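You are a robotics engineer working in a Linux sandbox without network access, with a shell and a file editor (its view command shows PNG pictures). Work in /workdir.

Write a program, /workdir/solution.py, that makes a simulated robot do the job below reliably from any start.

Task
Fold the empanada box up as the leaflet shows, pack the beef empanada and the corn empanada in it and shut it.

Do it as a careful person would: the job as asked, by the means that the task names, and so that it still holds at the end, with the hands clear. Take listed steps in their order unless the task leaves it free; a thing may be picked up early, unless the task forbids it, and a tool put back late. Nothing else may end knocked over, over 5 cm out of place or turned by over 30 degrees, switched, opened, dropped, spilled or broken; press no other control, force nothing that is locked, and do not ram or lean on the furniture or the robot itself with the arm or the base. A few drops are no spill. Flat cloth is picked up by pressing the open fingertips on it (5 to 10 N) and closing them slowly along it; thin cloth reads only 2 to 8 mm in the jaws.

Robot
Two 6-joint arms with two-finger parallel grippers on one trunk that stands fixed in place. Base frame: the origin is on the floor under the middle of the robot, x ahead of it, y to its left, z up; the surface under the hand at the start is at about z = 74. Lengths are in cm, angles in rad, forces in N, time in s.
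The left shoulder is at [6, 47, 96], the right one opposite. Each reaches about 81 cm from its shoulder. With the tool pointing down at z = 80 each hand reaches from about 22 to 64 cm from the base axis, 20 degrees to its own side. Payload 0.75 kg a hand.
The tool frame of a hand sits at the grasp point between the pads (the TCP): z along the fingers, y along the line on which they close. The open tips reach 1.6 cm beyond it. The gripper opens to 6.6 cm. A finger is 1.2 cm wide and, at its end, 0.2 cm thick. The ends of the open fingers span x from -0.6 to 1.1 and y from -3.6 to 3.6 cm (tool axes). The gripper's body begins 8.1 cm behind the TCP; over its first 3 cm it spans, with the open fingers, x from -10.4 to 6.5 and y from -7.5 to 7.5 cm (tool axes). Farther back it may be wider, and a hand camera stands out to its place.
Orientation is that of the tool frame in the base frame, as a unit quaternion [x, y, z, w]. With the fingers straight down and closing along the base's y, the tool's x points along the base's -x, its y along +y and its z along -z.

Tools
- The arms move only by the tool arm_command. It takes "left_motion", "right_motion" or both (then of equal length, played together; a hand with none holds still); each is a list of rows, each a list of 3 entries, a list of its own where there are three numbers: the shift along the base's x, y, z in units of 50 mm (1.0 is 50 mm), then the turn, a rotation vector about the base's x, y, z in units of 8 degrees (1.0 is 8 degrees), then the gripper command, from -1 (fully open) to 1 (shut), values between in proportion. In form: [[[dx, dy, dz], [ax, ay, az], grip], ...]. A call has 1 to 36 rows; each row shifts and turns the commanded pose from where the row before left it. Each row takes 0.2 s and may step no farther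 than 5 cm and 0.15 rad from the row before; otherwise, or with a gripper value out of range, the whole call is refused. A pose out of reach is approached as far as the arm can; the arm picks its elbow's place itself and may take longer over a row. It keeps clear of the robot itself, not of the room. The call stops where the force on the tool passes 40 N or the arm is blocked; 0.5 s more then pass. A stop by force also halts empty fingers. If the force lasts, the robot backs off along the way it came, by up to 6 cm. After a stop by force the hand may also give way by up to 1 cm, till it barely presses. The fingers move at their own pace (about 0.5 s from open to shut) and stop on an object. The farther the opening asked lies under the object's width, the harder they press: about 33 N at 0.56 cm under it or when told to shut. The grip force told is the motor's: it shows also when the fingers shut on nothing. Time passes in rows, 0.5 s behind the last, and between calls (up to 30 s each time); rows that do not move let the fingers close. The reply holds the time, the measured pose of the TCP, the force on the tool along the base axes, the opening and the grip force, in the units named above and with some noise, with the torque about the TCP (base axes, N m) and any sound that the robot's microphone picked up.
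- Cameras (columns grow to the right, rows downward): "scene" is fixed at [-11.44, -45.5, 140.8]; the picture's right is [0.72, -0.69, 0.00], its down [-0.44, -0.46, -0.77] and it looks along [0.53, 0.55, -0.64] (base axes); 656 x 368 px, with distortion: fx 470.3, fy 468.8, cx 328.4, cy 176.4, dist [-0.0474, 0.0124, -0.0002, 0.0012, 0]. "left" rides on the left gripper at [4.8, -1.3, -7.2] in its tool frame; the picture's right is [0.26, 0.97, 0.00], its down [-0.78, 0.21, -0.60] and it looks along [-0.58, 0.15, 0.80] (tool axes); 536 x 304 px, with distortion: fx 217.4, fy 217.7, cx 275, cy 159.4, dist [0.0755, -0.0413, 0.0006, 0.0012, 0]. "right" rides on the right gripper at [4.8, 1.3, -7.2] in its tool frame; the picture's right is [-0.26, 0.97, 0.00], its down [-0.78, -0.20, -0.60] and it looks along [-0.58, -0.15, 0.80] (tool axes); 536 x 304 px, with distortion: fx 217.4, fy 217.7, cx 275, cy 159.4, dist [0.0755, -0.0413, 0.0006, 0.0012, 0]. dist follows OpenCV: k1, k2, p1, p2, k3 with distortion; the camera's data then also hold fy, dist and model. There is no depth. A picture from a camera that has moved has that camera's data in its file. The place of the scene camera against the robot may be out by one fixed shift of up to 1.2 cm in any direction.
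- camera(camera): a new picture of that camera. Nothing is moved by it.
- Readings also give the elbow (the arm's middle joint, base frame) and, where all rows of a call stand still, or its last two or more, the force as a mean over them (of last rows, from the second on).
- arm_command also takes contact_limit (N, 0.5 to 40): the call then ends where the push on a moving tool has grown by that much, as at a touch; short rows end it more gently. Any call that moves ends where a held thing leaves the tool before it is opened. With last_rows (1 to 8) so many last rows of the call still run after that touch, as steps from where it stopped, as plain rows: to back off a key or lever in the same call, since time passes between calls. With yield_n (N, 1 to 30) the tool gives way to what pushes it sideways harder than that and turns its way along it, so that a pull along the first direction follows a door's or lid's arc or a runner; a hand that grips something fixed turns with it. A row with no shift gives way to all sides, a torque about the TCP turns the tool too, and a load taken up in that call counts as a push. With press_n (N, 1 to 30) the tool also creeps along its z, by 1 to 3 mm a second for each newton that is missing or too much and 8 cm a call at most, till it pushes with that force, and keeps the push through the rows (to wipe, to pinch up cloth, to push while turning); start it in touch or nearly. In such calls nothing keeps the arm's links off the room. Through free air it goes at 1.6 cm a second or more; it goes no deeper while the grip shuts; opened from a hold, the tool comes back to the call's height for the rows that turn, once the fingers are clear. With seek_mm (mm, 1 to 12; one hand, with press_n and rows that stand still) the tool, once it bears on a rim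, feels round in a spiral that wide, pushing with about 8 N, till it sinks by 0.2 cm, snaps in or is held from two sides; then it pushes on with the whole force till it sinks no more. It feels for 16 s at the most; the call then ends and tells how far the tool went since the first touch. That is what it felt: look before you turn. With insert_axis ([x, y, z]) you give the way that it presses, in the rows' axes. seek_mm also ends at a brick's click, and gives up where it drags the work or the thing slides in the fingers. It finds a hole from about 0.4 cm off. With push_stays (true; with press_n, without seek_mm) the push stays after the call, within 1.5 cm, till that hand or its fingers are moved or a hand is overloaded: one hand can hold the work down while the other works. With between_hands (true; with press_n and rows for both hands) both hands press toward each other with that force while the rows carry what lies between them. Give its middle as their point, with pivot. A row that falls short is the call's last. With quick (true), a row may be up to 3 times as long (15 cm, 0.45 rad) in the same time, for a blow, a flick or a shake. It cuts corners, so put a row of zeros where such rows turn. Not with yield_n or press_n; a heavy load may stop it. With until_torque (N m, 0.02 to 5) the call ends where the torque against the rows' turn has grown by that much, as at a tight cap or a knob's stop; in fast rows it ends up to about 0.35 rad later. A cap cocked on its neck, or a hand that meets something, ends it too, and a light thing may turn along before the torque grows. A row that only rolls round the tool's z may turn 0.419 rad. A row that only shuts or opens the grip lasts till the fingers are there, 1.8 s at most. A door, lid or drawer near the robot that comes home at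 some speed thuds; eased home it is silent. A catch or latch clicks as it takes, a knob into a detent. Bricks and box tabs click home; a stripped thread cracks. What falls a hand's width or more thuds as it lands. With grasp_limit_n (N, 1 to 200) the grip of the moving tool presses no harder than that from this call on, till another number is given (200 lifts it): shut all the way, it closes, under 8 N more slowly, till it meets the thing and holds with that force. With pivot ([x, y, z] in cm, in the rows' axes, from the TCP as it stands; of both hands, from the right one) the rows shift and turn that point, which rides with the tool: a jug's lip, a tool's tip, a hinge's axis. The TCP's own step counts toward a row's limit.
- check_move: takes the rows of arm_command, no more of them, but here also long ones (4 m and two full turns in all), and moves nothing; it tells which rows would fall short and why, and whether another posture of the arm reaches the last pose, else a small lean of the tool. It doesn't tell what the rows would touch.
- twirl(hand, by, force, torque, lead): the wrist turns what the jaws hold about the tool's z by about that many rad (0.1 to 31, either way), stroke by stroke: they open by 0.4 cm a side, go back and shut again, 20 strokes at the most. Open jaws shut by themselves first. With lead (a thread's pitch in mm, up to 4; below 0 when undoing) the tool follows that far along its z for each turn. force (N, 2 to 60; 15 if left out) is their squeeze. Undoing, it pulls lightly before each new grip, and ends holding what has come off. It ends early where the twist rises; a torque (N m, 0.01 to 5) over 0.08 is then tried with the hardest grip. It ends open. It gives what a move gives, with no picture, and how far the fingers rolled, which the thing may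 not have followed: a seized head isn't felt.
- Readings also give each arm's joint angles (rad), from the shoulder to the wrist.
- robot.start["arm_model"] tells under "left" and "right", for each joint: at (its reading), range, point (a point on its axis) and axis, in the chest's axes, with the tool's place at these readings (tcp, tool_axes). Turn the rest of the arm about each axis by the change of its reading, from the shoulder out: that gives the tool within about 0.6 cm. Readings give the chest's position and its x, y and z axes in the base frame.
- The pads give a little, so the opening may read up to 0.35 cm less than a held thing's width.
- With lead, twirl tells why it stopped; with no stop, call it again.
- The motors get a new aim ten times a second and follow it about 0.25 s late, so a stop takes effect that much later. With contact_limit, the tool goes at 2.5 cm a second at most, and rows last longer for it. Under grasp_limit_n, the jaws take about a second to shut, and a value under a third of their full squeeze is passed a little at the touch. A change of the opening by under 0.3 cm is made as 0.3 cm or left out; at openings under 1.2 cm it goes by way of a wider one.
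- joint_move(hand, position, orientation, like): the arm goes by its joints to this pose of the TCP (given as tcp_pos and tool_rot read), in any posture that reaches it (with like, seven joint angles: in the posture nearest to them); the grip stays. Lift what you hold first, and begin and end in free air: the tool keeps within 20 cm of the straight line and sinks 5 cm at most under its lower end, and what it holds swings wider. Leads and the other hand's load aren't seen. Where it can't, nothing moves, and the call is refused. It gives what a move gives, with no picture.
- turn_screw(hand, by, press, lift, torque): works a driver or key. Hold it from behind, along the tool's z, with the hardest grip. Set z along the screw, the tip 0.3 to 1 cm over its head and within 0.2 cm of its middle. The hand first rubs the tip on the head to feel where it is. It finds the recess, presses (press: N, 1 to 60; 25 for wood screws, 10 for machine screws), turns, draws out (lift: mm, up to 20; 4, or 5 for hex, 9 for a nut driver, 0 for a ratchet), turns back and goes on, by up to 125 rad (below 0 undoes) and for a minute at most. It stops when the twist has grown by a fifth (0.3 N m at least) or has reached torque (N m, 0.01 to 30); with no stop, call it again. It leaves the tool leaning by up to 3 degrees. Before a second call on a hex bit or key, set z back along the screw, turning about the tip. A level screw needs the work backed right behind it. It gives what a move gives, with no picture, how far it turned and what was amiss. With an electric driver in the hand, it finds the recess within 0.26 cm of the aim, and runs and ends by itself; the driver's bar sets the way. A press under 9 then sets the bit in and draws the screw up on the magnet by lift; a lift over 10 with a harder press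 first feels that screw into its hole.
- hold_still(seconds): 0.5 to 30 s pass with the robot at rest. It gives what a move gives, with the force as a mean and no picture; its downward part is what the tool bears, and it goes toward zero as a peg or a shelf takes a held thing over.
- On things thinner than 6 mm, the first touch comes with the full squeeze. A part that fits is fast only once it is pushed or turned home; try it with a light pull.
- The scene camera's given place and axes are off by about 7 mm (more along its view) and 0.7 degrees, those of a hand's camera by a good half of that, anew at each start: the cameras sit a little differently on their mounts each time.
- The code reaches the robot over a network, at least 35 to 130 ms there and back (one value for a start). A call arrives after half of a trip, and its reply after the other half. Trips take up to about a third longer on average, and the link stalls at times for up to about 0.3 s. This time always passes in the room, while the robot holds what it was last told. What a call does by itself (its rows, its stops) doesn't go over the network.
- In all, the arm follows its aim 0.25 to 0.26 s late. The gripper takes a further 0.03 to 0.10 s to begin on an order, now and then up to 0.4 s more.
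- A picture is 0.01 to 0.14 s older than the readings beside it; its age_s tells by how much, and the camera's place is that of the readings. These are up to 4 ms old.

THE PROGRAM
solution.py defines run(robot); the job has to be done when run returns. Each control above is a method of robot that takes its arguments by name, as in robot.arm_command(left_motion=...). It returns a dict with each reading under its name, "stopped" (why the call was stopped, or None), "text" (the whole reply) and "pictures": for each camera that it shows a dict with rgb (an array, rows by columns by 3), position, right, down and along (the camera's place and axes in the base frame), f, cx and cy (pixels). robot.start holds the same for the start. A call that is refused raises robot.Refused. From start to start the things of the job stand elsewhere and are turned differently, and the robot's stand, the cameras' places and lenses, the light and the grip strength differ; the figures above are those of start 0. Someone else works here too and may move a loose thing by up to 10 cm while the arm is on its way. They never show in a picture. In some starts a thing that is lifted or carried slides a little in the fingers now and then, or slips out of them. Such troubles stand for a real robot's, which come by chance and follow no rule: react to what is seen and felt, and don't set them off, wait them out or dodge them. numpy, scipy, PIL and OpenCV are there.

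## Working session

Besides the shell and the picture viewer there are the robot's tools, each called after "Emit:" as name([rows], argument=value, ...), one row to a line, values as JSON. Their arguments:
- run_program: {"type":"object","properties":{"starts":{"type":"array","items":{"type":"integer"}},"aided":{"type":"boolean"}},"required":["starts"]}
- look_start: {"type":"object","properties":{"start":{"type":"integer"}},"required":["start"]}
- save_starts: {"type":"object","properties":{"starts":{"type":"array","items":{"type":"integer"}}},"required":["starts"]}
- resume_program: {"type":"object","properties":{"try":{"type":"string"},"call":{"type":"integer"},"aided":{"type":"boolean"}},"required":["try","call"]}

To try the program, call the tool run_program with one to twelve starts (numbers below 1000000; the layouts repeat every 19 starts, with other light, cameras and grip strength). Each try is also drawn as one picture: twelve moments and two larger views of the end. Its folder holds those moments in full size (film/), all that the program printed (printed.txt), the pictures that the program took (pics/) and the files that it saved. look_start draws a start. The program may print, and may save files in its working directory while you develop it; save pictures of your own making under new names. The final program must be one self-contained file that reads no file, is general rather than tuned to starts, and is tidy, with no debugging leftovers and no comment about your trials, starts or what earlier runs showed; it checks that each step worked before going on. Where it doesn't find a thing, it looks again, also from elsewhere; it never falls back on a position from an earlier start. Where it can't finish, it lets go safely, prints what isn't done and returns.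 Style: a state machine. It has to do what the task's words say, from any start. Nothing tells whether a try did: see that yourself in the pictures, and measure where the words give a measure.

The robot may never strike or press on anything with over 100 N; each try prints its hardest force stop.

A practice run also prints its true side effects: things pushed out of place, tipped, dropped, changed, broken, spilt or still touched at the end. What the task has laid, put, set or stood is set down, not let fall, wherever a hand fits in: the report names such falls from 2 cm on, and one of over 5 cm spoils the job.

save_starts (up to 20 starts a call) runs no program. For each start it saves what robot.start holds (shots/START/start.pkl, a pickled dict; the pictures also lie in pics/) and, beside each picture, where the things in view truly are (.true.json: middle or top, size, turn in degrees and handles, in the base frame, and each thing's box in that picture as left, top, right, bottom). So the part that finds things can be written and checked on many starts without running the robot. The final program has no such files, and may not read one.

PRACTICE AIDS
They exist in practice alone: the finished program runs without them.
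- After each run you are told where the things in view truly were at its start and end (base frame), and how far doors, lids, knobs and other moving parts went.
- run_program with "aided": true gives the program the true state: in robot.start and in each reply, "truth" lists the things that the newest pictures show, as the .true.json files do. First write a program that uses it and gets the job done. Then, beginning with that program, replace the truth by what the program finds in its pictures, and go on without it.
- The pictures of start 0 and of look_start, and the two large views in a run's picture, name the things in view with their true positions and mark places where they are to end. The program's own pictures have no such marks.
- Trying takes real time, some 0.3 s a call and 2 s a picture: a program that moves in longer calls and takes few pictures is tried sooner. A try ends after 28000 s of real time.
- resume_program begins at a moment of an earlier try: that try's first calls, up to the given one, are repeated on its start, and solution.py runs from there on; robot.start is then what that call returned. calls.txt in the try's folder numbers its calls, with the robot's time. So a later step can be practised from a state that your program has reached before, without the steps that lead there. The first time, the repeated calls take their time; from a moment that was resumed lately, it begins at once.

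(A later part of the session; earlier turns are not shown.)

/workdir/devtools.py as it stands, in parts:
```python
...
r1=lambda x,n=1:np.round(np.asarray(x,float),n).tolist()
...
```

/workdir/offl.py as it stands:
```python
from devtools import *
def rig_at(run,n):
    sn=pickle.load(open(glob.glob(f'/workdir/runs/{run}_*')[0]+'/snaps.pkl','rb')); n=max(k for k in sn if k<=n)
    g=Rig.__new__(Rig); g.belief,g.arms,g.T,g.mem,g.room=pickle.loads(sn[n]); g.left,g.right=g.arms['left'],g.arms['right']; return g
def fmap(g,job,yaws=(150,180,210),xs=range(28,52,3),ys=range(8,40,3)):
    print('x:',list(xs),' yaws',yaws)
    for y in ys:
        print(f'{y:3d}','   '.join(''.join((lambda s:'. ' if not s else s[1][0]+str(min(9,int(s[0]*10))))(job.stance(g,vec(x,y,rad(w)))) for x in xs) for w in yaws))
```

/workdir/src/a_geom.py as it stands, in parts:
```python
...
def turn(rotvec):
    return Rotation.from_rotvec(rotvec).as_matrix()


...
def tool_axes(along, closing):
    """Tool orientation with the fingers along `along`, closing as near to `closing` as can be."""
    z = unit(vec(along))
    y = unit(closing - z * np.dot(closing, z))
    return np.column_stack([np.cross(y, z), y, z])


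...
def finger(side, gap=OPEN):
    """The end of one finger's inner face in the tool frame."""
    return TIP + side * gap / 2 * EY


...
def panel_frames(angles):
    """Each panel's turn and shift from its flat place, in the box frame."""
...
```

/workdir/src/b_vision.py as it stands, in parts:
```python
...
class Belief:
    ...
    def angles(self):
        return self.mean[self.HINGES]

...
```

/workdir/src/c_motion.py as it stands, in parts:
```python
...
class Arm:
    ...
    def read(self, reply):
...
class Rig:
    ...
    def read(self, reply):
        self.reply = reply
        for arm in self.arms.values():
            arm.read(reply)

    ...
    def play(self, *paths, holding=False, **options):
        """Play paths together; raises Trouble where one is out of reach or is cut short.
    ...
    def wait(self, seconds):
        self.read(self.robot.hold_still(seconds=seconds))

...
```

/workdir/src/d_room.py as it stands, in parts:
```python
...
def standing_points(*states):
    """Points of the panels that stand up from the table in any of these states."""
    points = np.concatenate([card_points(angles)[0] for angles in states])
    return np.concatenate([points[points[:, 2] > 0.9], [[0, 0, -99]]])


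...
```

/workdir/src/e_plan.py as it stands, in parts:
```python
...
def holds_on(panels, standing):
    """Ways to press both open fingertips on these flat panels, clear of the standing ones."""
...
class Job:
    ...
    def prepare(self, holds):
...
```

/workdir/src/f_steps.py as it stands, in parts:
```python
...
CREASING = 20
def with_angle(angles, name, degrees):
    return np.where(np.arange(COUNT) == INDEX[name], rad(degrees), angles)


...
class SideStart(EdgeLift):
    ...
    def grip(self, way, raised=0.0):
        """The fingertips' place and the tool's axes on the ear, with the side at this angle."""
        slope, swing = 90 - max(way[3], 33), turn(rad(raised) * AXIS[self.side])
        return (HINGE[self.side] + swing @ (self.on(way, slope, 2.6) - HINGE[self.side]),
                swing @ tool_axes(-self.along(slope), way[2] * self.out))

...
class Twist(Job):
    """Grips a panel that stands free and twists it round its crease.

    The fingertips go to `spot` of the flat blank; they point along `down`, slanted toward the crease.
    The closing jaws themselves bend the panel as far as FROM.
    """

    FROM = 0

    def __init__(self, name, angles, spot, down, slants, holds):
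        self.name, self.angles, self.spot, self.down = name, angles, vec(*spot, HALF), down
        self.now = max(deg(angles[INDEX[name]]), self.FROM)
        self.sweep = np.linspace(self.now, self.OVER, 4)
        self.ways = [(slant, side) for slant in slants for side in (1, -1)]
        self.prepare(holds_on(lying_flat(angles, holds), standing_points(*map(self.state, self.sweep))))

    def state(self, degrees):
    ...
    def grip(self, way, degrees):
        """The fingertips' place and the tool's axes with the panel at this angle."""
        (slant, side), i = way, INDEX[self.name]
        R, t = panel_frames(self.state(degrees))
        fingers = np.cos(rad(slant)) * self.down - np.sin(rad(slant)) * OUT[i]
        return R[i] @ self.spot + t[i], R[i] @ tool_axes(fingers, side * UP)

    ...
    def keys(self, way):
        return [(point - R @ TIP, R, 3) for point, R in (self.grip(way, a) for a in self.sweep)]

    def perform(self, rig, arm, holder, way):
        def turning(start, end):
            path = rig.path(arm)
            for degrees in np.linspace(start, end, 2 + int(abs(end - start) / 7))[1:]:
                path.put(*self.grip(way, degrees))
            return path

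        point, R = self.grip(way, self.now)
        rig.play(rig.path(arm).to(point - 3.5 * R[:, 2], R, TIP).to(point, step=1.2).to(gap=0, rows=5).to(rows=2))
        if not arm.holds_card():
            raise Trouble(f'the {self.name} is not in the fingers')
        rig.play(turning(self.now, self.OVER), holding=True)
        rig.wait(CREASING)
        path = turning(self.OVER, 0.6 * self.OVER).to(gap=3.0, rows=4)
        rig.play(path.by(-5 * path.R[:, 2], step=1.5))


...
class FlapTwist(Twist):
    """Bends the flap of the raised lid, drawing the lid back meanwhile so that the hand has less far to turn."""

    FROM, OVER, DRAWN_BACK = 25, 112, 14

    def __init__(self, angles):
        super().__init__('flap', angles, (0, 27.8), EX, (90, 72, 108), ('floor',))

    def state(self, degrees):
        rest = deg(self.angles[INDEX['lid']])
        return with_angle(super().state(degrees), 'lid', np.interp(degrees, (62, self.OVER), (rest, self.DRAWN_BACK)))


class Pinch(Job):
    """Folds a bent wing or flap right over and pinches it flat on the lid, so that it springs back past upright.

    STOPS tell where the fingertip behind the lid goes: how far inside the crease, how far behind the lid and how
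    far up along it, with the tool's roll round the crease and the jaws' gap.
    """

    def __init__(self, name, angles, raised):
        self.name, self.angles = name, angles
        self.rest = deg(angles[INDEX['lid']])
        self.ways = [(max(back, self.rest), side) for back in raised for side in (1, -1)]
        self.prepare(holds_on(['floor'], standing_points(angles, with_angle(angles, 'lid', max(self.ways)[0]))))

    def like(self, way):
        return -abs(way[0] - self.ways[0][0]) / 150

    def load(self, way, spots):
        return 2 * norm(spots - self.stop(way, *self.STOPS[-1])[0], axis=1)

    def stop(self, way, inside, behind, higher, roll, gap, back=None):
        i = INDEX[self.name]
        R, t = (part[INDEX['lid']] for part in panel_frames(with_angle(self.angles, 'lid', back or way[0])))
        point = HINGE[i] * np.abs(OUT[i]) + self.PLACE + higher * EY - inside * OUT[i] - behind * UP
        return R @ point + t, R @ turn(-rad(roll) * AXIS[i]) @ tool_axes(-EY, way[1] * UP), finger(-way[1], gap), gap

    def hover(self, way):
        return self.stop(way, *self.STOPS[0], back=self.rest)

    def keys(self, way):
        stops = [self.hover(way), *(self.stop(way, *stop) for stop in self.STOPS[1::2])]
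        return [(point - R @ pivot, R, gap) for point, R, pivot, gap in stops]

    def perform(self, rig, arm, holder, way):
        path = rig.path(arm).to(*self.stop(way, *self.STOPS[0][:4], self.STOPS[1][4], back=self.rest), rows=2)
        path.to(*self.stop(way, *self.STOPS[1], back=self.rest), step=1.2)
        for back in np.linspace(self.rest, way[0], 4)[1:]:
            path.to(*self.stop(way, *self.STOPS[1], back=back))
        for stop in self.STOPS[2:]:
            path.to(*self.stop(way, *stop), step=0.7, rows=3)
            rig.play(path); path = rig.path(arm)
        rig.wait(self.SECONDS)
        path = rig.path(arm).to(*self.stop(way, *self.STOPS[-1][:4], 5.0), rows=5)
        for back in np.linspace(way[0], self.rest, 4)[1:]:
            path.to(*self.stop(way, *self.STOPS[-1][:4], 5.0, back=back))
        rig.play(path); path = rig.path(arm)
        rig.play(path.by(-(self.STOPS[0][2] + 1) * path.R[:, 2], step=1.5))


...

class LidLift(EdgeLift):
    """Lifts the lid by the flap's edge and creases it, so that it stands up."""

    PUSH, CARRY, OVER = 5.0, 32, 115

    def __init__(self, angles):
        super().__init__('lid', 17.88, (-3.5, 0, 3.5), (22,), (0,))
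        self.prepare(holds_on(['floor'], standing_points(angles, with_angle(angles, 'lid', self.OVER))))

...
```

```bash
cd /workdir
python3 - <<'EOF'
s=open('src/f_steps.py').read()
a=s.index('class Pinch(Job):'); b=s.index('class LidLift(EdgeLift):')
new='''class Pinch(Job):
    """Folds a bent wing or flap right over and pinches it flat on the lid, so that it springs back past upright.

    STOPS tell where the fingertip behind the lid goes: how far inside the crease, how far behind the lid and how
    far up along it, with the tool's roll round the crease and the jaws' gap. A `stand` is the back wall's angle and
    the lid's slope; `led` lists those that the pinched lid is led through.
    """

    def __init__(self, name, angles, raised, led=()):
        self.name, self.angles = name, angles
        self.rest = deg(angles[[INDEX['back'], INDEX['lid']]]).cumsum()
        self.pinched, self.led = self.rest + (0, raised), vec(led)
        self.ways = (1, -1)
        self.prepare(holds_on(['floor'], standing_points(*map(self.state, (self.rest, self.pinched, *self.led)))))

    def state(self, stand):
        return with_angle(with_angle(self.angles, 'back', stand[0]), 'lid', stand[1] - stand[0])

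    def load(self, way, spots):
        return 2 * norm(spots - self.stop(way, self.STOPS[-1], self.pinched)[0], axis=1)

    def stop(self, way, stop, stand):
        (inside, behind, higher, roll, gap), i = stop, INDEX[self.name]
        R, t = (part[INDEX['lid']] for part in panel_frames(self.state(stand)))
        point = HINGE[i] * np.abs(OUT[i]) + self.PLACE + higher * EY - inside * OUT[i] - behind * UP
        return R @ point + t, R @ turn(-rad(roll) * AXIS[i]) @ tool_axes(-EY, way * UP), finger(-way, gap), gap

    def hover(self, way):
        return self.stop(way, self.STOPS[0], self.rest)

    def leave(self, way, higher):
        return self.stop(way, (*self.STOPS[-1][:2], higher, 0, 5.0), self.led[-1] if len(self.led) else self.rest)

    def keys(self, way):
        stops = [self.hover(way), *(self.stop(way, stop, self.pinched) for stop in self.STOPS[2::2]),
                 *(self.stop(way, self.STOPS[-1], stand) for stand in self.led), self.leave(way, self.CLEAR)]
        return [(point - R @ pivot, R, gap) for point, R, pivot, gap in stops]

    def perform(self, rig, arm, holder, way):
        path = rig.path(arm).to(*self.stop(way, (*self.STOPS[0][:4], self.STOPS[1][4]), self.rest), rows=2)
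        path.to(*self.stop(way, self.STOPS[1], self.rest), step=1.2).to(*self.stop(way, self.STOPS[1], self.pinched))
        for stop in self.STOPS[2:]:
            path.to(*self.stop(way, stop, self.pinched), step=0.7, rows=3)
            if self.name == 'flap': rig.play(path); path = rig.path(arm)
        rig.play(path.to(rows=3))
        for start, end in zip((self.pinched, *self.led), self.led):
            path = rig.path(arm)
            for stand in np.linspace(start, end, 12)[1:]:
                path.to(*self.stop(way, self.STOPS[-1], stand))
            rig.play(path, holding=True)
            rig.wait(CREASING / 2)
        rig.play(rig.path(arm).to(*self.leave(way, 0), rows=5).to(*self.leave(way, self.CLEAR), step=1.5))


class WingPinch(Pinch):
    PLACE, CLEAR = vec(0, 21.9, 0), 10.0
    STOPS = ((1.8, 1.2, 9.5, 30, OPEN), (2.0, 1.0, 0, 30, OPEN), (3.0, 0.55, 0, 46, 5.9), (3.0, 0.45, 0, 37, 4.9),
             (3.0, 0.35, 0, 27, 4.1), (3.0, 0.2, 0, 15, 3.2), (3.0, 0.1, 0, 4, 2.2), (3.0, 0.1, 0, 0, 0))

    def __init__(self, name, angles):
        super().__init__(name, angles, 6)


class FlapPinch(Pinch):
    """Also draws the back wall up by the pinched lid."""

    PLACE, CLEAR = ZERO, 4.6
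    STOPS = ((0, 1.2, 5.0, 0, OPEN), (-2.6, 1.2, 0, 0, 3.6), (0.4, 1.1, 0, 0, 3.4), (1.2, 0.4, 0, 0, 2.7),
             (3.0, 0.1, 0, 0, 2.3), (3.3, 0.1, 0, 0, 0))

    def __init__(self, angles):
        super().__init__('flap', angles, 0, ((78, 74), (46, 76)))


'''
s=s[:a]+new+s[b:]
s=s.replace('''        return [(point - R @ TIP, R, 3) for point, R in (self.grip(way, a) for a in self.sweep)]
''','''        grips = [self.hover(way)[:2], *(self.grip(way, a) for a in self.sweep), self.leave(way)]
        return [(point - R @ TIP, R, 3) for point, R in grips]

    def leave(self, way):
        point, R = self.grip(way, 0.6 * self.OVER)
        return point - 5 * R[:, 2], R
''')
s=s.replace('''        path = turning(self.OVER, 0.6 * self.OVER).to(gap=3.0, rows=4)
        rig.play(path.by(-5 * path.R[:, 2], step=1.5))''','''        rig.play(turning(self.OVER, 0.6 * self.OVER).to(gap=self.LOOSE, rows=4).to(*self.leave(way), step=1.5))''')
s=s.replace("    FROM = 0\n","    FROM, LOOSE = 0, 3.0\n")
s=s.replace("FROM, OVER, DRAWN_BACK = 25, 112, 14","FROM, OVER, DRAWN_BACK, LOOSE = 25, 114, 14, OPEN")
s=s.replace('''(rest, self.DRAWN_BACK)))
''','''(rest, self.DRAWN_BACK)))

    def leave(self, way):
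        point, R = self.grip(way, 0.6 * self.OVER)
        return point - 3.6 * R[:, 2], self.grip(way, self.FROM)[1]
''')
s=s.replace("np.interp(degrees, (62, self.OVER)","np.interp(degrees, (0.6 * self.OVER, self.OVER)")
open('src/f_steps.py','w').write(s)
EOF
cat > /tmp/m1.py <<'EOF'
import sys; sys.path.insert(0,'/workdir')
from offl import *
g=rig_at('046',400)
w=g.belief.angles; print(r1(deg(w))); f=with_angle(w,'flap',68)
for job in (FlapTwist(w),FlapPinch(f)):
    print(type(job).__name__,job.name,len(job.holds),'together',job.together.max().round(2)); fmap(g,job,(0,165,180,210),range(28,50,4),range(8,30,4))
print(g.mem['s'])
EOF
python3 /tmp/m1.py; sed -n 1,400p runs/046_start0/log.txt | grep -n '^40[0-9]' | cut -c1-100
```

```text
[0.0, 89.0, 81.5, 97.5, 0.1, 55.4, 19.9, 89.0, 89.5, 62.1, 97.0, 92.3, 89.6, 71.8, 101.5]
FlapTwist flap 111 together 1.13
x: [28, 32, 36, 40, 44, 48]  yaws (0, 165, 180, 210)
  8 l9l9l9l6. .    r9r9r9r4. r5   r9r5. . r9r9   r4r9r9r9r9. 
 12 l6l9l3. . .    r9r9r9r9r9.    r9r9r9r7r9.    r9r9r9r8. . 
 16 l3. . . . .    r5r2r7. . .    r9r9r9r3. .    r9r9r7. . . 
 20 . . . . . .    . . . . . .    r3. . . . .    r7. . . . . 
 24 . . . . . .    . . . . . .    . . . . . .    . . . . . . 
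 28 . . . . . .    . . . . . .    . . . . . .    . . . . . . 
FlapPinch flap 44 together 1.25
x: [28, 32, 36, 40, 44, 48]  yaws (0, 165, 180, 210)
  8 l9l9l9l6. .    . r5r9r9r9r9   r9r9r9r9r9r9   r9r9r9. . . 
 12 l6l9l3. . .    r0r5r9r9r9r9   r9r9r9r9r9.    r9r9. . . . 
 16 l3. . . . .    r3r8r9r9r9.    r9r9r9r9. .    r9. . . . . 
 20 . . . . . .    r8r9r9. . .    r9r9. . . .    . . . . . . 
 24 . . . . . .    r9. . . . .    . . . . . .    . . . . . . 
 28 . . . . . .    . . . . . .    . . . . . .    . . . . . . 
(1, 'right', (60, 1), <sol.Hold object at 0x7f144bc22f90>)
32:402 look l ok 174/144 d[-0.3, -0.42],3.4 err[0.3, 0.2],0 | 33.4,18.1,167  | 
34:405 begin |l e[0.38,-0.2,-0.14] 0.5 F[3,-2,31] | 33.4,18.1,167 
35:407 look r ok 75/79 d[0.05, -0.09],0.1 err[0.4, 0.1],0 | 33.4,18.1,167  | 
36:408 perform |r e[-0.19,0.22,-0.35] 0.8 F[1,1,1] o0.18/33 | 33.5,18.1,167 L=54 Fl=27
37:409 perform |r e[-0.18,0.26,0.03] 0.7 F[0,-2,2] o0.18/33 | 33.5,18.1,167 L=15 Fl=111
```

```bash
cd /workdir; ls; wc -l src/*.py exp.py devtools.py solution.py; cat solution.py; cat exp.py
```

```text
__pycache__
ctl.py
dev.py
devtools.py
exp.py
geo0.py
id1.py
id2.py
id3.py
kin.py
ll
mock.py
mont.py
offl.py
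pics
runs
shots
solution.py
src
start0
t1.py
t10.py
t11.py
t12.py
t13.py
t2.py
t3.py
t4.py
t5.py
t6.py
t7.py
t8.py
t9.py
v
vis.py
vis0.py
  234 src/a_geom.py
  314 src/b_vision.py
  249 src/c_motion.py
   91 src/d_room.py
  109 src/e_plan.py
  448 src/f_steps.py
  222 src/g_look.py
  123 src/h_move.py
   57 exp.py
   91 devtools.py
    6 solution.py
 1944 total
import sys; sys.path.insert(0,'/workdir')
from exp import *
def run(robot):
    g=start(robot,('045',360))
    for a in g.arms.values(): g.jump(a,a.aim_q)
    for n in('Pwing-','Pwing+','flap','Pflap'): do(g,n)
from devtools import *
def make(name,a):
    if name[0]=='P': return FlapPinch(a) if name=='Pflap' else WingPinch(name[1:],a)
    return FrontRoll(a) if name=='front' else LidLift(a) if name=='lid' else FlapTwist(a) if name=='flap' else WingTwist(name,a) if 'wing' in name else Ear(name,a) if 'ear' in name else Fold(name,a)
def suits(g,job):
    def f(pose,least):
        s=job.stance(g,pose,least); return s[0] if s else 0
    return f
def place(g,job):
    for _ in range(3):
        s=job.stance(g,g.belief.pose)
        if s and s[0]>0.55: return s
        m=plan_move(g,suits(g,job),s[0]+0.15 if s else 0)
        if not m: break
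        g.log('MOVE',m[0].hand,r1(m[0].point),m[0].pressed,r1(m[1][0]*[1,1,57.3]),'->',r1(m[1][-1]*[1,1,57.3]),len(m[1]))
        park(g,g.arms[OTHER[m[0].hand]]); move_box(g,*m); park(g,g.right); see(g)
    return job.stance(g,g.belief.pose)
def begin(g,job,s):
    score,hand,way,h=s; spot,R,pivot,lean=h.spot,h.R,h.pivot,h.lean; arm,holder=g.arms[hand],g.arms[OTHER[hand]]
    g.log('JOB',job.name,f'{score:.2f}',hand,way,'hold',r1(spot),lean,r1(R[:,2])); g.mem['s']=s
    park(g,arm); g.approach(holder,spot+3*UP,R,pivot,h.gap)
    g.play(g.path(holder).to(spot+0.6*UP).to(spot,push=-HOLD_FORCE*UP,rows=4))
    g.approach(arm,*job.hover(way))
    try: check_box(g,arm)
    except Moved as e: g.log('CHECK',e)
    return arm,holder,way
def see(g,about=ZERO):
    try: observe(g,about)
    except Trouble as e:
        g.log('OBSERVE FAILED',e); g.belief.expect_box(*(vec(g.spy.pose())+[0.25,0.05,0]),0.2,0.01); g.snap()
def finish(g,arm,holder,about=ZERO):
    park(g,arm)
    if holder: g.play(g.path(holder).to(push=ZERO,rows=2).by(4*UP)); park(g,holder)
    see(g,about)
def do(g,name):
    job=make(name,g.belief.angles); s=place(g,job)
    if not s: raise Trouble('no stance for '+name)
    arm,holder,way=begin(g,job,s); job.perform(g,arm,holder,way)
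    for n in([name,'top','inner'] if name=='front' else [job.name]): g.belief.expect_angle(n,97 if name[0]=='P' else 74 if 'ear' in n or 'wing' in n else 81 if 'side' in n else 65 if n=='lid' else 67 if n=='flap' else 90,10)
    finish(g,arm,holder,vec(0,12,5) if job.name[:4] in('wing','flap','lid') else ZERO)

def start_side(g,end):
    jobs=[SideStart(e+' ear'+end,g.belief.angles) for e in('back','front')]
    class Any:
        def stance(s,g,pose,least=0):
            b=[(j.stance(g,pose,least),j) for j in jobs]; b=[x for x in b if x[0]]
            if not b: return None
            st,s.job=max(b,key=lambda x:x[0][0]); return st
    a=Any(); s=place(g,a)
    if not s: raise Trouble('no stance for start '+end)
    arm,holder,way=begin(g,a.job,s); a.job.perform(g,arm,holder,way); g.belief.expect_angle('side'+end,14,5); g.belief.expect_angle(a.job.name,6,4); finish(g,arm,holder)

def start(robot,resume=None,aid=True):
    if os.environ.get('MOCK') or not resume:
        g=DevRig(robot); g.aid=aid and not os.environ.get('MOCK'); survey(g); g.snap()
    else: g=DevRig(robot,resume); g.aid=aid
    return g
```

```bash
cd /workdir; cat src/f_steps.py
```

```text
# ---------------------------------------------------------------- folding

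TRAY_FLAT = ('floor', 'front', 'top', 'inner', 'back')
CREASING = 20


def with_angle(angles, name, degrees):
    return np.where(np.arange(COUNT) == INDEX[name], rad(degrees), angles)


def lying_flat(angles, names):
    """Those of these panels that lie on the table."""
    return [name for name in names if np.abs(angles[MOVED_BY[INDEX[name]]]).sum() < rad(6)]


class EdgeLift(Job):
    """Carries a flat panel's edge up on a leaning fingertip."""

    PUSH, CARRY, STRAIGHTEN = 9.0, 40, 0

    def __init__(self, name, width, places, leans, skews=(0, -30, 30)):
        i = INDEX[name]
        self.name, self.width, self.hinge, self.out, self.axis = name, width, HINGE[i], OUT[i], AXIS[i]
        self.ways = [(place, skew, side, lean) for place in places for skew in skews for side in (1, -1)
                     for lean in leans]

    def like(self, way):
        return -abs(way[1]) / 150 - way[3] / 150

    def load(self, way, spots):
        return self.PUSH * np.abs((spots - self.hinge) @ self.axis - way[0])

    def tool(self, way):
        """The tool's axes, and the leading corner of its lower fingertip."""
        _, skew, side, lean = way
        out = turn_z(rad(skew)) @ self.out
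        R = tool_axes(leaning(-out, lean), side * out)
        return R, finger(side) - 0.5 * EX * np.sign(np.round(R[:, 0] @ self.out, 3))

    def at(self, way, out, height):
        return self.hinge + way[0] * self.axis + out * self.out + (height - HALF) * UP

    def along(self, degrees):
        return np.cos(rad(degrees)) * self.out + np.sin(rad(degrees)) * UP

    def on(self, way, degrees, radius, under=0.0):
        return self.hinge + way[0] * self.axis + radius * self.along(degrees) - under * self.along(degrees + 90)

    def hover(self, way):
        R, pivot = self.tool(way)
        return self.at(way, self.width + 0.7, 4.0), R, pivot, OPEN

    def touch_down(self, rig, arm, way):
        """Set the fingertip on the table outside the edge; returns the height that it reads there."""
        R, pivot = self.tool(way)
        landing = self.at(way, self.width + 0.6, 0)
        rig.play(rig.path(arm).to(landing + 0.7 * UP, R, pivot, OPEN).to(landing, push=-4 * UP, step=0.25).to(rows=1))
        return rig.on_box(arm.point(pivot))[2] * UP

    def lift_edge(self, rig, arm, holder, way):
        """Press on the edge and carry it up far enough to leave a lasting bend; returns the table's level."""
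        level = self.touch_down(rig, arm, way)
        path = rig.path(arm).to(self.at(way, self.width, 0) + level, push=-self.PUSH * self.out - 2 * UP, rows=6)
        for height in np.concatenate([np.arange(1, 7) * 0.07, np.arange(0.7, rad(self.CARRY) * self.width, 0.35)]):
            degrees = deg(height / self.width)
            R = self.tool((*way[:3], way[3] - np.interp(degrees, (8, 30), (0, self.STRAIGHTEN))))[0]
            path.put(self.on(way, degrees, self.width, HALF) + level, R, push=-self.PUSH * self.along(degrees)
                     + min(self.PUSH / 4, 6 * height - 2) * self.along(degrees + 90))
        rig.play(path, rig.path(holder).to(rows=2).to(push=(self.PUSH - 5) * self.out - HOLD_FORCE * UP, rows=4))
        return level

    def let_down(self, rig, arm, holder, way):
        rig.play(rig.path(arm).to(self.on(way, 0.6 * self.CARRY, self.width + 0.6), push=ZERO, rows=4)
                 .to(self.at(way, self.width + 0.9, 0.5), self.tool(way)[0], step=1.0),
                 rig.path(holder).to(push=-HOLD_FORCE * UP, rows=4))


class SideStart(EdgeLift):
    """Gets a side off the table: lifts the tip of one of its ears, grips that and pulls the side up by it."""

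    PUSH, CARRY, RAISE = 7.0, 45, 42

    def __init__(self, ear, angles):
        super().__init__(ear, WIDTH[INDEX[ear]], (0,), (14, 26), (0,))
        self.side = PARENT[INDEX[ear]]
        self.prepare(holds_on(['floor'], standing_points(angles, with_angle(angles, NAMES[self.side], self.RAISE))))

    def load(self, way, spots):
        return np.maximum(super().load(way, spots), 60 - 12 * spots @ self.out)

    def grip(self, way, raised=0.0):
        """The fingertips' place and the tool's axes on the ear, with the side at this angle."""
        slope, swing = 90 - max(way[3], 33), turn(rad(raised) * AXIS[self.side])
        return (HINGE[self.side] + swing @ (self.on(way, slope, 2.6) - HINGE[self.side]),
                swing @ tool_axes(-self.along(slope), way[2] * self.out))

    def keys(self, way):
        R, pivot = self.tool(way)
        grips = (self.grip(way, raised) for raised in (0, self.RAISE))
        return [(self.at(way, self.width + 1, 0) - R @ pivot, R, OPEN)] + [(p - R @ TIP, R, 3) for p, R in grips]

    def perform(self, rig, arm, holder, way):
        for attempt in range(4):
            if attempt or rig.belief.angle(self.name) < 12:
                self.lift_edge(rig, arm, holder, way)
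                self.let_down(rig, arm, holder, way)
            point, R = self.grip(way)
            path = rig.path(arm).to(self.at(way, self.width + 0.9, 0.5), R, finger(way[2]))
            path.to(self.at(way, self.width - 0.9, 0.55), rows=3).to(point, pivot=TIP, gap=4.0, rows=3)
            rig.play(path.to(gap=0, rows=4).to(rows=2))
            if arm.holds_card():
                break
            rig.play(rig.path(arm).to(gap=OPEN, rows=2).to(*self.hover(way)))
        else:
            raise Trouble('the ear did not come up')
        path = rig.path(arm)
        for raised in (*np.linspace(5, self.RAISE, 7), self.RAISE, self.RAISE, 30, 22, 15):
            point, R = self.grip(way, raised)
            tangent = unit(np.cross(AXIS[self.side], point - HINGE[self.side]))
            path.put(point, R, push=min(4.5, raised / 3) * tangent)
        rig.play(path)
        inward = -0.8 * np.sign(self.hinge[0]) * EX
        path = rig.path(arm).to(gap=3.0, push=ZERO, rows=3).by(-4.5 * R[:, 2])
        path.to(self.at(way, 2.8, 5) + inward, self.tool(way)[0], gap=0).to(self.at(way, 3.0, 1.6) + inward, step=1.2)
        rig.play(path.to(self.at(way, 3.7, 0.35) + inward, push=-7 * UP, rows=4).to(rows=2))
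        rig.wait(CREASING / 2)
        rig.play(rig.path(arm).by(4 * UP, push=ZERO))


class Fold(EdgeLift):
    """Folds a side, a wing or the flap right over, so that it springs back to upright."""

    def __init__(self, name, angles):
        super().__init__(name, WIDTH[INDEX[name]], (-2.3, 0, 2.3) if 'wing' in name else (-5.7, 0, 5.7),
                         (22,))
        self.over = 136 if 'side' in name else 170
        if 'side' in name:
            panels = lying_flat(angles, ('floor', 'front', 'back', 'lid'))
            self.bent_end = np.sign(angles[INDEX['back ear' + name[-1]]] - angles[INDEX['front ear' + name[-1]]])
        else:
            panels = lying_flat(angles, ('lid', 'wing+', 'wing-', 'flap'))
        self.prepare(holds_on([other for other in panels if other != name],
                              standing_points(*(with_angle(angles, name, a) for a in (30, 90, 130, self.over)))))

    def load(self, way, spots):
        if 'side' not in self.name:
            return super().load(way, spots)
        y, pushed = spots[:, 1], self.at(way, 0, 0)[1]
        tipping = np.select([y > 12.15, y > 7.65, y < -7.65], [12.15 - pushed, 7.65 - pushed, pushed + 7.65])
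        pinning_ear = (y * self.bent_end > 1) & (y < 13)
        return np.max([0.7 * super().load(way, spots), 10 * tipping, 100 * pinning_ear], 0)

    def keys(self, way):
        R, pivot = self.tool(way)
        points = (self.at(way, self.width + 0.8, 0), self.on(way, 70, self.width + 2),
                  self.on(way, self.over, self.width - 1, 0.3))
        return [(point - R @ pivot, R, OPEN) for point in points]

    def perform(self, rig, arm, holder, way):
        level = self.touch_down(rig, arm, way)
        radius = self.width - 1.1

        def sweep(path, angles):
            for degrees in angles:
                path.put(self.on(way, degrees, radius + np.interp(degrees, (15, 60), (0.6, 0)), 0.2), path.R,
                         push=(2 + 8 * (degrees / 176)**2) * self.along(degrees + 90))
            return path

        path = rig.path(arm).to(self.at(way, self.width - 0.5, 0) + level, push=-3 * self.out - 1.5 * UP, rows=5)
        rig.play(sweep(path, [7, 12, *np.linspace(19, self.over, 14)]).to(rows=2))
        rig.wait(CREASING)
        path = sweep(rig.path(arm), np.linspace(self.over - 10, 100, 4))
        rig.play(path.to(self.on(way, 65, radius + 0.5, 0.3), push=ZERO, rows=3).by(4 * UP))


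class Twist(Job):
    """Grips a panel that stands free and twists it round its crease.

    The fingertips go to `spot` of the flat blank; they point along `down`, slanted toward the crease.
    The closing jaws themselves bend the panel as far as FROM.
    """

    FROM, LOOSE = 0, 3.0

    def __init__(self, name, angles, spot, down, slants, holds):
        self.name, self.angles, self.spot, self.down = name, angles, vec(*spot, HALF), down
        self.now = max(deg(angles[INDEX[name]]), self.FROM)
        self.sweep = np.linspace(self.now, self.OVER, 4)
        self.ways = [(slant, side) for slant in slants for side in (1, -1)]
        self.prepare(holds_on(lying_flat(angles, holds), standing_points(*map(self.state, self.sweep))))

    def state(self, degrees):
        return with_angle(self.angles, self.name, degrees)

    def like(self, way):
        return -abs(way[0] - self.ways[0][0]) / 100

    def load(self, way, spots):
        return 2 * norm(spots - self.grip(way, 90)[0], axis=1)

    def grip(self, way, degrees):
        """The fingertips' place and the tool's axes with the panel at this angle."""
        (slant, side), i = way, INDEX[self.name]
        R, t = panel_frames(self.state(degrees))
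        fingers = np.cos(rad(slant)) * self.down - np.sin(rad(slant)) * OUT[i]
        return R[i] @ self.spot + t[i], R[i] @ tool_axes(fingers, side * UP)

    def hover(self, way):
        point, R = self.grip(way, self.now)
        return point - 5 * R[:, 2], R, TIP, OPEN

    def keys(self, way):
        grips = [self.hover(way)[:2], *(self.grip(way, a) for a in self.sweep), self.leave(way)]
        return [(point - R @ TIP, R, 3) for point, R in grips]

    def leave(self, way):
        point, R = self.grip(way, 0.6 * self.OVER)
        return point - 5 * R[:, 2], R

    def perform(self, rig, arm, holder, way):
        def turning(start, end):
            path = rig.path(arm)
            for degrees in np.linspace(start, end, 2 + int(abs(end - start) / 7))[1:]:
                path.put(*self.grip(way, degrees))
            return path

        point, R = self.grip(way, self.now)
        rig.play(rig.path(arm).to(point - 3.5 * R[:, 2], R, TIP).to(point, step=1.2).to(gap=0, rows=5).to(rows=2))
        if not arm.holds_card():
            raise Trouble(f'the {self.name} is not in the fingers')
        rig.play(turning(self.now, self.OVER), holding=True)
        rig.wait(CREASING)
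        rig.play(turning(self.OVER, 0.6 * self.OVER).to(gap=self.LOOSE, rows=4).to(*self.leave(way), step=1.5))


class Ear(Twist):
    """Folds an ear of a standing side in, so that it will spring against the wall that comes up behind it."""

    OVER = 122

    def __init__(self, name, angles):
        i, side = INDEX[name], PARENT[INDEX[name]]
        spot = HINGE[side] + HINGE[i, 1] * EY + 1.9 * OUT[side] + 2.9 * OUT[i]
        super().__init__(name, with_angle(angles, NAMES[side], 87), spot[:2], -OUT[side], (0, 15, -15),
                         TRAY_FLAT + ('lid',))


class WingTwist(Twist):
    """Bends a wing of the raised lid."""

    FROM, OVER = 32, 128

    def __init__(self, name, angles):
        super().__init__(name, angles, (9.2 * OUT[INDEX[name], 0], 22.3), -EY, (45, 33, 57), ('floor',))


class FlapTwist(Twist):
    """Bends the flap of the raised lid, drawing the lid back meanwhile so that the hand has less far to turn."""

    FROM, OVER, DRAWN_BACK, LOOSE = 25, 114, 14, OPEN

    def __init__(self, angles):
        super().__init__('flap', angles, (0, 27.8), EX, (90, 72, 108), ('floor',))

    def state(self, degrees):
        rest = deg(self.angles[INDEX['lid']])
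        return with_angle(super().state(degrees), 'lid', np.interp(degrees, (0.6 * self.OVER, self.OVER), (rest, self.DRAWN_BACK)))

    def leave(self, way):
        point, R = self.grip(way, 0.6 * self.OVER)
        return point - 3.6 * R[:, 2], self.grip(way, self.FROM)[1]


class Pinch(Job):
    """Folds a bent wing or flap right over and pinches it flat on the lid, so that it springs back past upright.

    STOPS tell where the fingertip behind the lid goes: how far inside the crease, how far behind the lid and how
    far up along it, with the tool's roll round the crease and the jaws' gap. A `stand` is the back wall's angle and
    the lid's slope; `led` lists those that the pinched lid is led through.
    """

    def __init__(self, name, angles, raised, led=()):
        self.name, self.angles = name, angles
        self.rest = deg(angles[[INDEX['back'], INDEX['lid']]]).cumsum()
        self.pinched, self.led = self.rest + (0, raised), vec(led)
        self.ways = (1, -1)
        self.prepare(holds_on(['floor'], standing_points(*map(self.state, (self.rest, self.pinched, *self.led)))))

    def state(self, stand):
        return with_angle(with_angle(self.angles, 'back', stand[0]), 'lid', stand[1] - stand[0])

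    def load(self, way, spots):
        return 2 * norm(spots - self.stop(way, self.STOPS[-1], self.pinched)[0], axis=1)

    def stop(self, way, stop, stand):
        (inside, behind, higher, roll, gap), i = stop, INDEX[self.name]
        R, t = (part[INDEX['lid']] for part in panel_frames(self.state(stand)))
        point = HINGE[i] * np.abs(OUT[i]) + self.PLACE + higher * EY - inside * OUT[i] - behind * UP
        return R @ point + t, R @ turn(-rad(roll) * AXIS[i]) @ tool_axes(-EY, way * UP), finger(-way, gap), gap

    def hover(self, way):
        return self.stop(way, self.STOPS[0], self.rest)

    def leave(self, way, higher):
        return self.stop(way, (*self.STOPS[-1][:2], higher, 0, 5.0), self.led[-1] if len(self.led) else self.rest)

    def keys(self, way):
        stops = [self.hover(way), *(self.stop(way, stop, self.pinched) for stop in self.STOPS[2::2]),
                 *(self.stop(way, self.STOPS[-1], stand) for stand in self.led), self.leave(way, self.CLEAR)]
        return [(point - R @ pivot, R, gap) for point, R, pivot, gap in stops]

    def perform(self, rig, arm, holder, way):
        path = rig.path(arm).to(*self.stop(way, (*self.STOPS[0][:4], self.STOPS[1][4]), self.rest), rows=2)
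        path.to(*self.stop(way, self.STOPS[1], self.rest), step=1.2).to(*self.stop(way, self.STOPS[1], self.pinched))
        for stop in self.STOPS[2:]:
            path.to(*self.stop(way, stop, self.pinched), step=0.7, rows=3)
            if self.name == 'flap': rig.play(path); path = rig.path(arm)
        rig.play(path.to(rows=3))
        for start, end in zip((self.pinched, *self.led), self.led):
            path = rig.path(arm)
            for stand in np.linspace(start, end, 12)[1:]:
                path.to(*self.stop(way, self.STOPS[-1], stand))
            rig.play(path, holding=True)
            rig.wait(CREASING / 2)
        rig.play(rig.path(arm).to(*self.leave(way, 0), rows=5).to(*self.leave(way, self.CLEAR), step=1.5))


class WingPinch(Pinch):
    PLACE, CLEAR = vec(0, 21.9, 0), 10.0
    STOPS = ((1.8, 1.2, 9.5, 30, OPEN), (2.0, 1.0, 0, 30, OPEN), (3.0, 0.55, 0, 46, 5.9), (3.0, 0.45, 0, 37, 4.9),
             (3.0, 0.35, 0, 27, 4.1), (3.0, 0.2, 0, 15, 3.2), (3.0, 0.1, 0, 4, 2.2), (3.0, 0.1, 0, 0, 0))

    def __init__(self, name, angles):
        super().__init__(name, angles, 6)


class FlapPinch(Pinch):
    """Also draws the back wall up by the pinched lid."""

    PLACE, CLEAR = ZERO, 4.6
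    STOPS = ((0, 1.2, 5.0, 0, OPEN), (-2.6, 1.2, 0, 0, 3.6), (0.4, 1.1, 0, 0, 3.4), (1.2, 0.4, 0, 0, 2.7),
             (3.0, 0.1, 0, 0, 2.3), (3.3, 0.1, 0, 0, 0))

    def __init__(self, angles):
        super().__init__('flap', angles, 0, ((78, 74), (46, 76)))


class LidLift(EdgeLift):
    """Lifts the lid by the flap's edge and creases it, so that it stands up."""

    PUSH, CARRY, OVER = 5.0, 32, 115

    def __init__(self, angles):
        super().__init__('lid', 17.88, (-3.5, 0, 3.5), (22,), (0,))
        self.prepare(holds_on(['floor'], standing_points(angles, with_angle(angles, 'lid', self.OVER))))

    def under(self, way, degrees):
        radius, lean = np.interp(degrees, (self.CARRY, 55, self.OVER), (self.width, 16.2, 15.6)), np.interp(degrees, (self.CARRY, 55), (22, 40))
        return (self.on(way, degrees, radius, HALF), *self.tool((*way[:3], lean)))

    def keys(self, way):
        stops = [(self.at(way, self.width + 1, 0), *self.tool(way))] + [self.under(way, a) for a in (32, 75, self.OVER)]
        return [(point - R @ pivot, R, OPEN) for point, R, pivot in stops]

    def perform(self, rig, arm, holder, way):
        self.lift_edge(rig, arm, holder, way)
        path = rig.path(arm)
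        for degrees in (36, 40, 45, 50, 55):
            path.to(*self.under(way, degrees), push=-np.interp(degrees, (32, 55), (4, 0)) * self.along(degrees))
        rig.play(path, rig.path(holder).to(push=-HOLD_FORCE * UP, rows=4))
        for a, b in ((55, 75), (75, 95), (95, self.OVER)):
            path = rig.path(arm)
            for degrees in np.linspace(a, b, 5)[1:]:
                path.to(*self.under(way, degrees))
            rig.play(path)
        rig.wait(CREASING)
        for a, b in ((self.OVER, 85), (85, 65), (65, 50), (50, 36)):
            path = rig.path(arm)
            for degrees in np.linspace(a, b, 5)[1:]:
                path.to(self.on(way, degrees, 15.8, HALF))
            rig.play(path)
            rig.wait(3)
        rig.play(rig.path(arm).by(-6 * path.R[:, 2]))


class FrontRoll(EdgeLift):
    """Creases the wall's top, raises the front wall, curls the inner wall over the ears and pinches it home."""

    PUSH, CARRY, STRAIGHTEN = 7.0, 62, 24
    # the outer fingertip's way: how far inside the front crease and how high, the tool's lean, the jaws' gap
    RISE = ((-6.2, 0.3, 38, OPEN), (-3.8, 0.4, 38, OPEN), (-3.3, 1.9, 38, OPEN), (-2.0, 3.1, 40, OPEN),
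            (-0.3, 3.6, 44, OPEN))
    CURL = ((-0.3, 3.6, 44, 4.2), (-0.3, 3.2, 25, 4.0), (-0.3, 2.2, 12, 4.0), (-0.3, 0.5, -3, 4.0), (-0.3, 0.5, -3, 2.6))

    def __init__(self, angles):
        super().__init__('top', 5.02, (0,), (22,), (0,))
        self.prepare(holds_from_behind(standing_points(angles)))

    def load(self, way, spots):
        return np.maximum(super().load(way, spots), 10 + 14 * spots[:, 1])

    def stop(self, way, inside, height, lean, gap):
        return (vec(0, HINGE[INDEX['front'], 1] + inside, height),
                tool_axes(leaning(EY, lean), way[2] * self.out), finger(way[2], gap), gap)

    def grip(self, way, raised):
        """The fingertips' place and the tool's axes on the inner wall, with the front wall at this angle."""
        corner = HINGE[INDEX['front']] + WIDTH[INDEX['front']] * self.along(raised)
        return corner + 2.8 * self.along(98), tool_axes(-self.along(98), way[2] * self.out)

    def keys(self, way):
        R, pivot = self.tool(way)
        stops = [(self.at(way, self.width + 1, 0), R, pivot, OPEN), (*self.grip(way, 42), TIP, OPEN)]
        stops += [self.stop(way, *stop) for stop in (self.RISE[0], self.RISE[-1], self.CURL[-1])]
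        return [(point - R @ pivot, R, gap) for point, R, pivot, gap in stops]

    def crease_top(self, rig, arm, holder, way):
        level = self.lift_edge(rig, arm, holder, way)
        path = rig.path(arm).to(self.at(way, 0.8, 3.4) + level, push=-4 * self.out, step=0.5)
        rig.play(path.to(self.at(way, -1.8, 3.2) + level, step=0.5).to(rows=1),
                 rig.path(holder).to(push=-HOLD_FORCE * UP, rows=4))
        rig.wait(CREASING)
        path = rig.path(arm).to(self.at(way, 0.6, 3.2) + level, push=ZERO, step=1.0)
        rig.play(path.to(*self.grip(way, 3), TIP, 4.0, rows=3).to(gap=0, rows=4).to(rows=2))
        if not arm.holds_card():
            raise Trouble('the inner wall is not in the fingers')
        path = rig.path(arm)
        for raised in (8, 14, 20, 27, 34, 42, 42, 42, 42, 34, 25):
            path.put(*self.grip(way, raised), push=3 * UP)
        rig.play(path)
        rig.play(rig.path(arm).to(gap=OPEN, push=ZERO, rows=4))
        return level

    def perform(self, rig, arm, holder, way):
        level = self.crease_top(rig, arm, holder, way)
        point, R, pivot, gap = self.stop(way, *self.RISE[0])
        path = rig.path(arm).to(point + vec(0, -1, 3), R, pivot).to(point + level, step=1.0)
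        for stops in [[stop] for stop in self.RISE[1:] + self.CURL]:
            for stop in stops:
                point, R, pivot, gap = self.stop(way, *stop)
                push = 3 * unit(np.cross(self.axis, point - HINGE[INDEX['front']])) * (stop in self.RISE)
                path.to(point + level, R, pivot, gap, push, step=0.7, rows=3)
            rig.play(path)
            path = rig.path(arm)
        rig.play(rig.path(arm).to(self.stop(way, 0.35, 0.5, 0, 0)[0] + level, self.stop(way, 0, 0, 0, 0)[1], TIP, 0, rows=3).to(rows=4))
        rig.play(rig.path(arm).to(gap=3.0, push=ZERO, rows=4).by(6 * UP))
```

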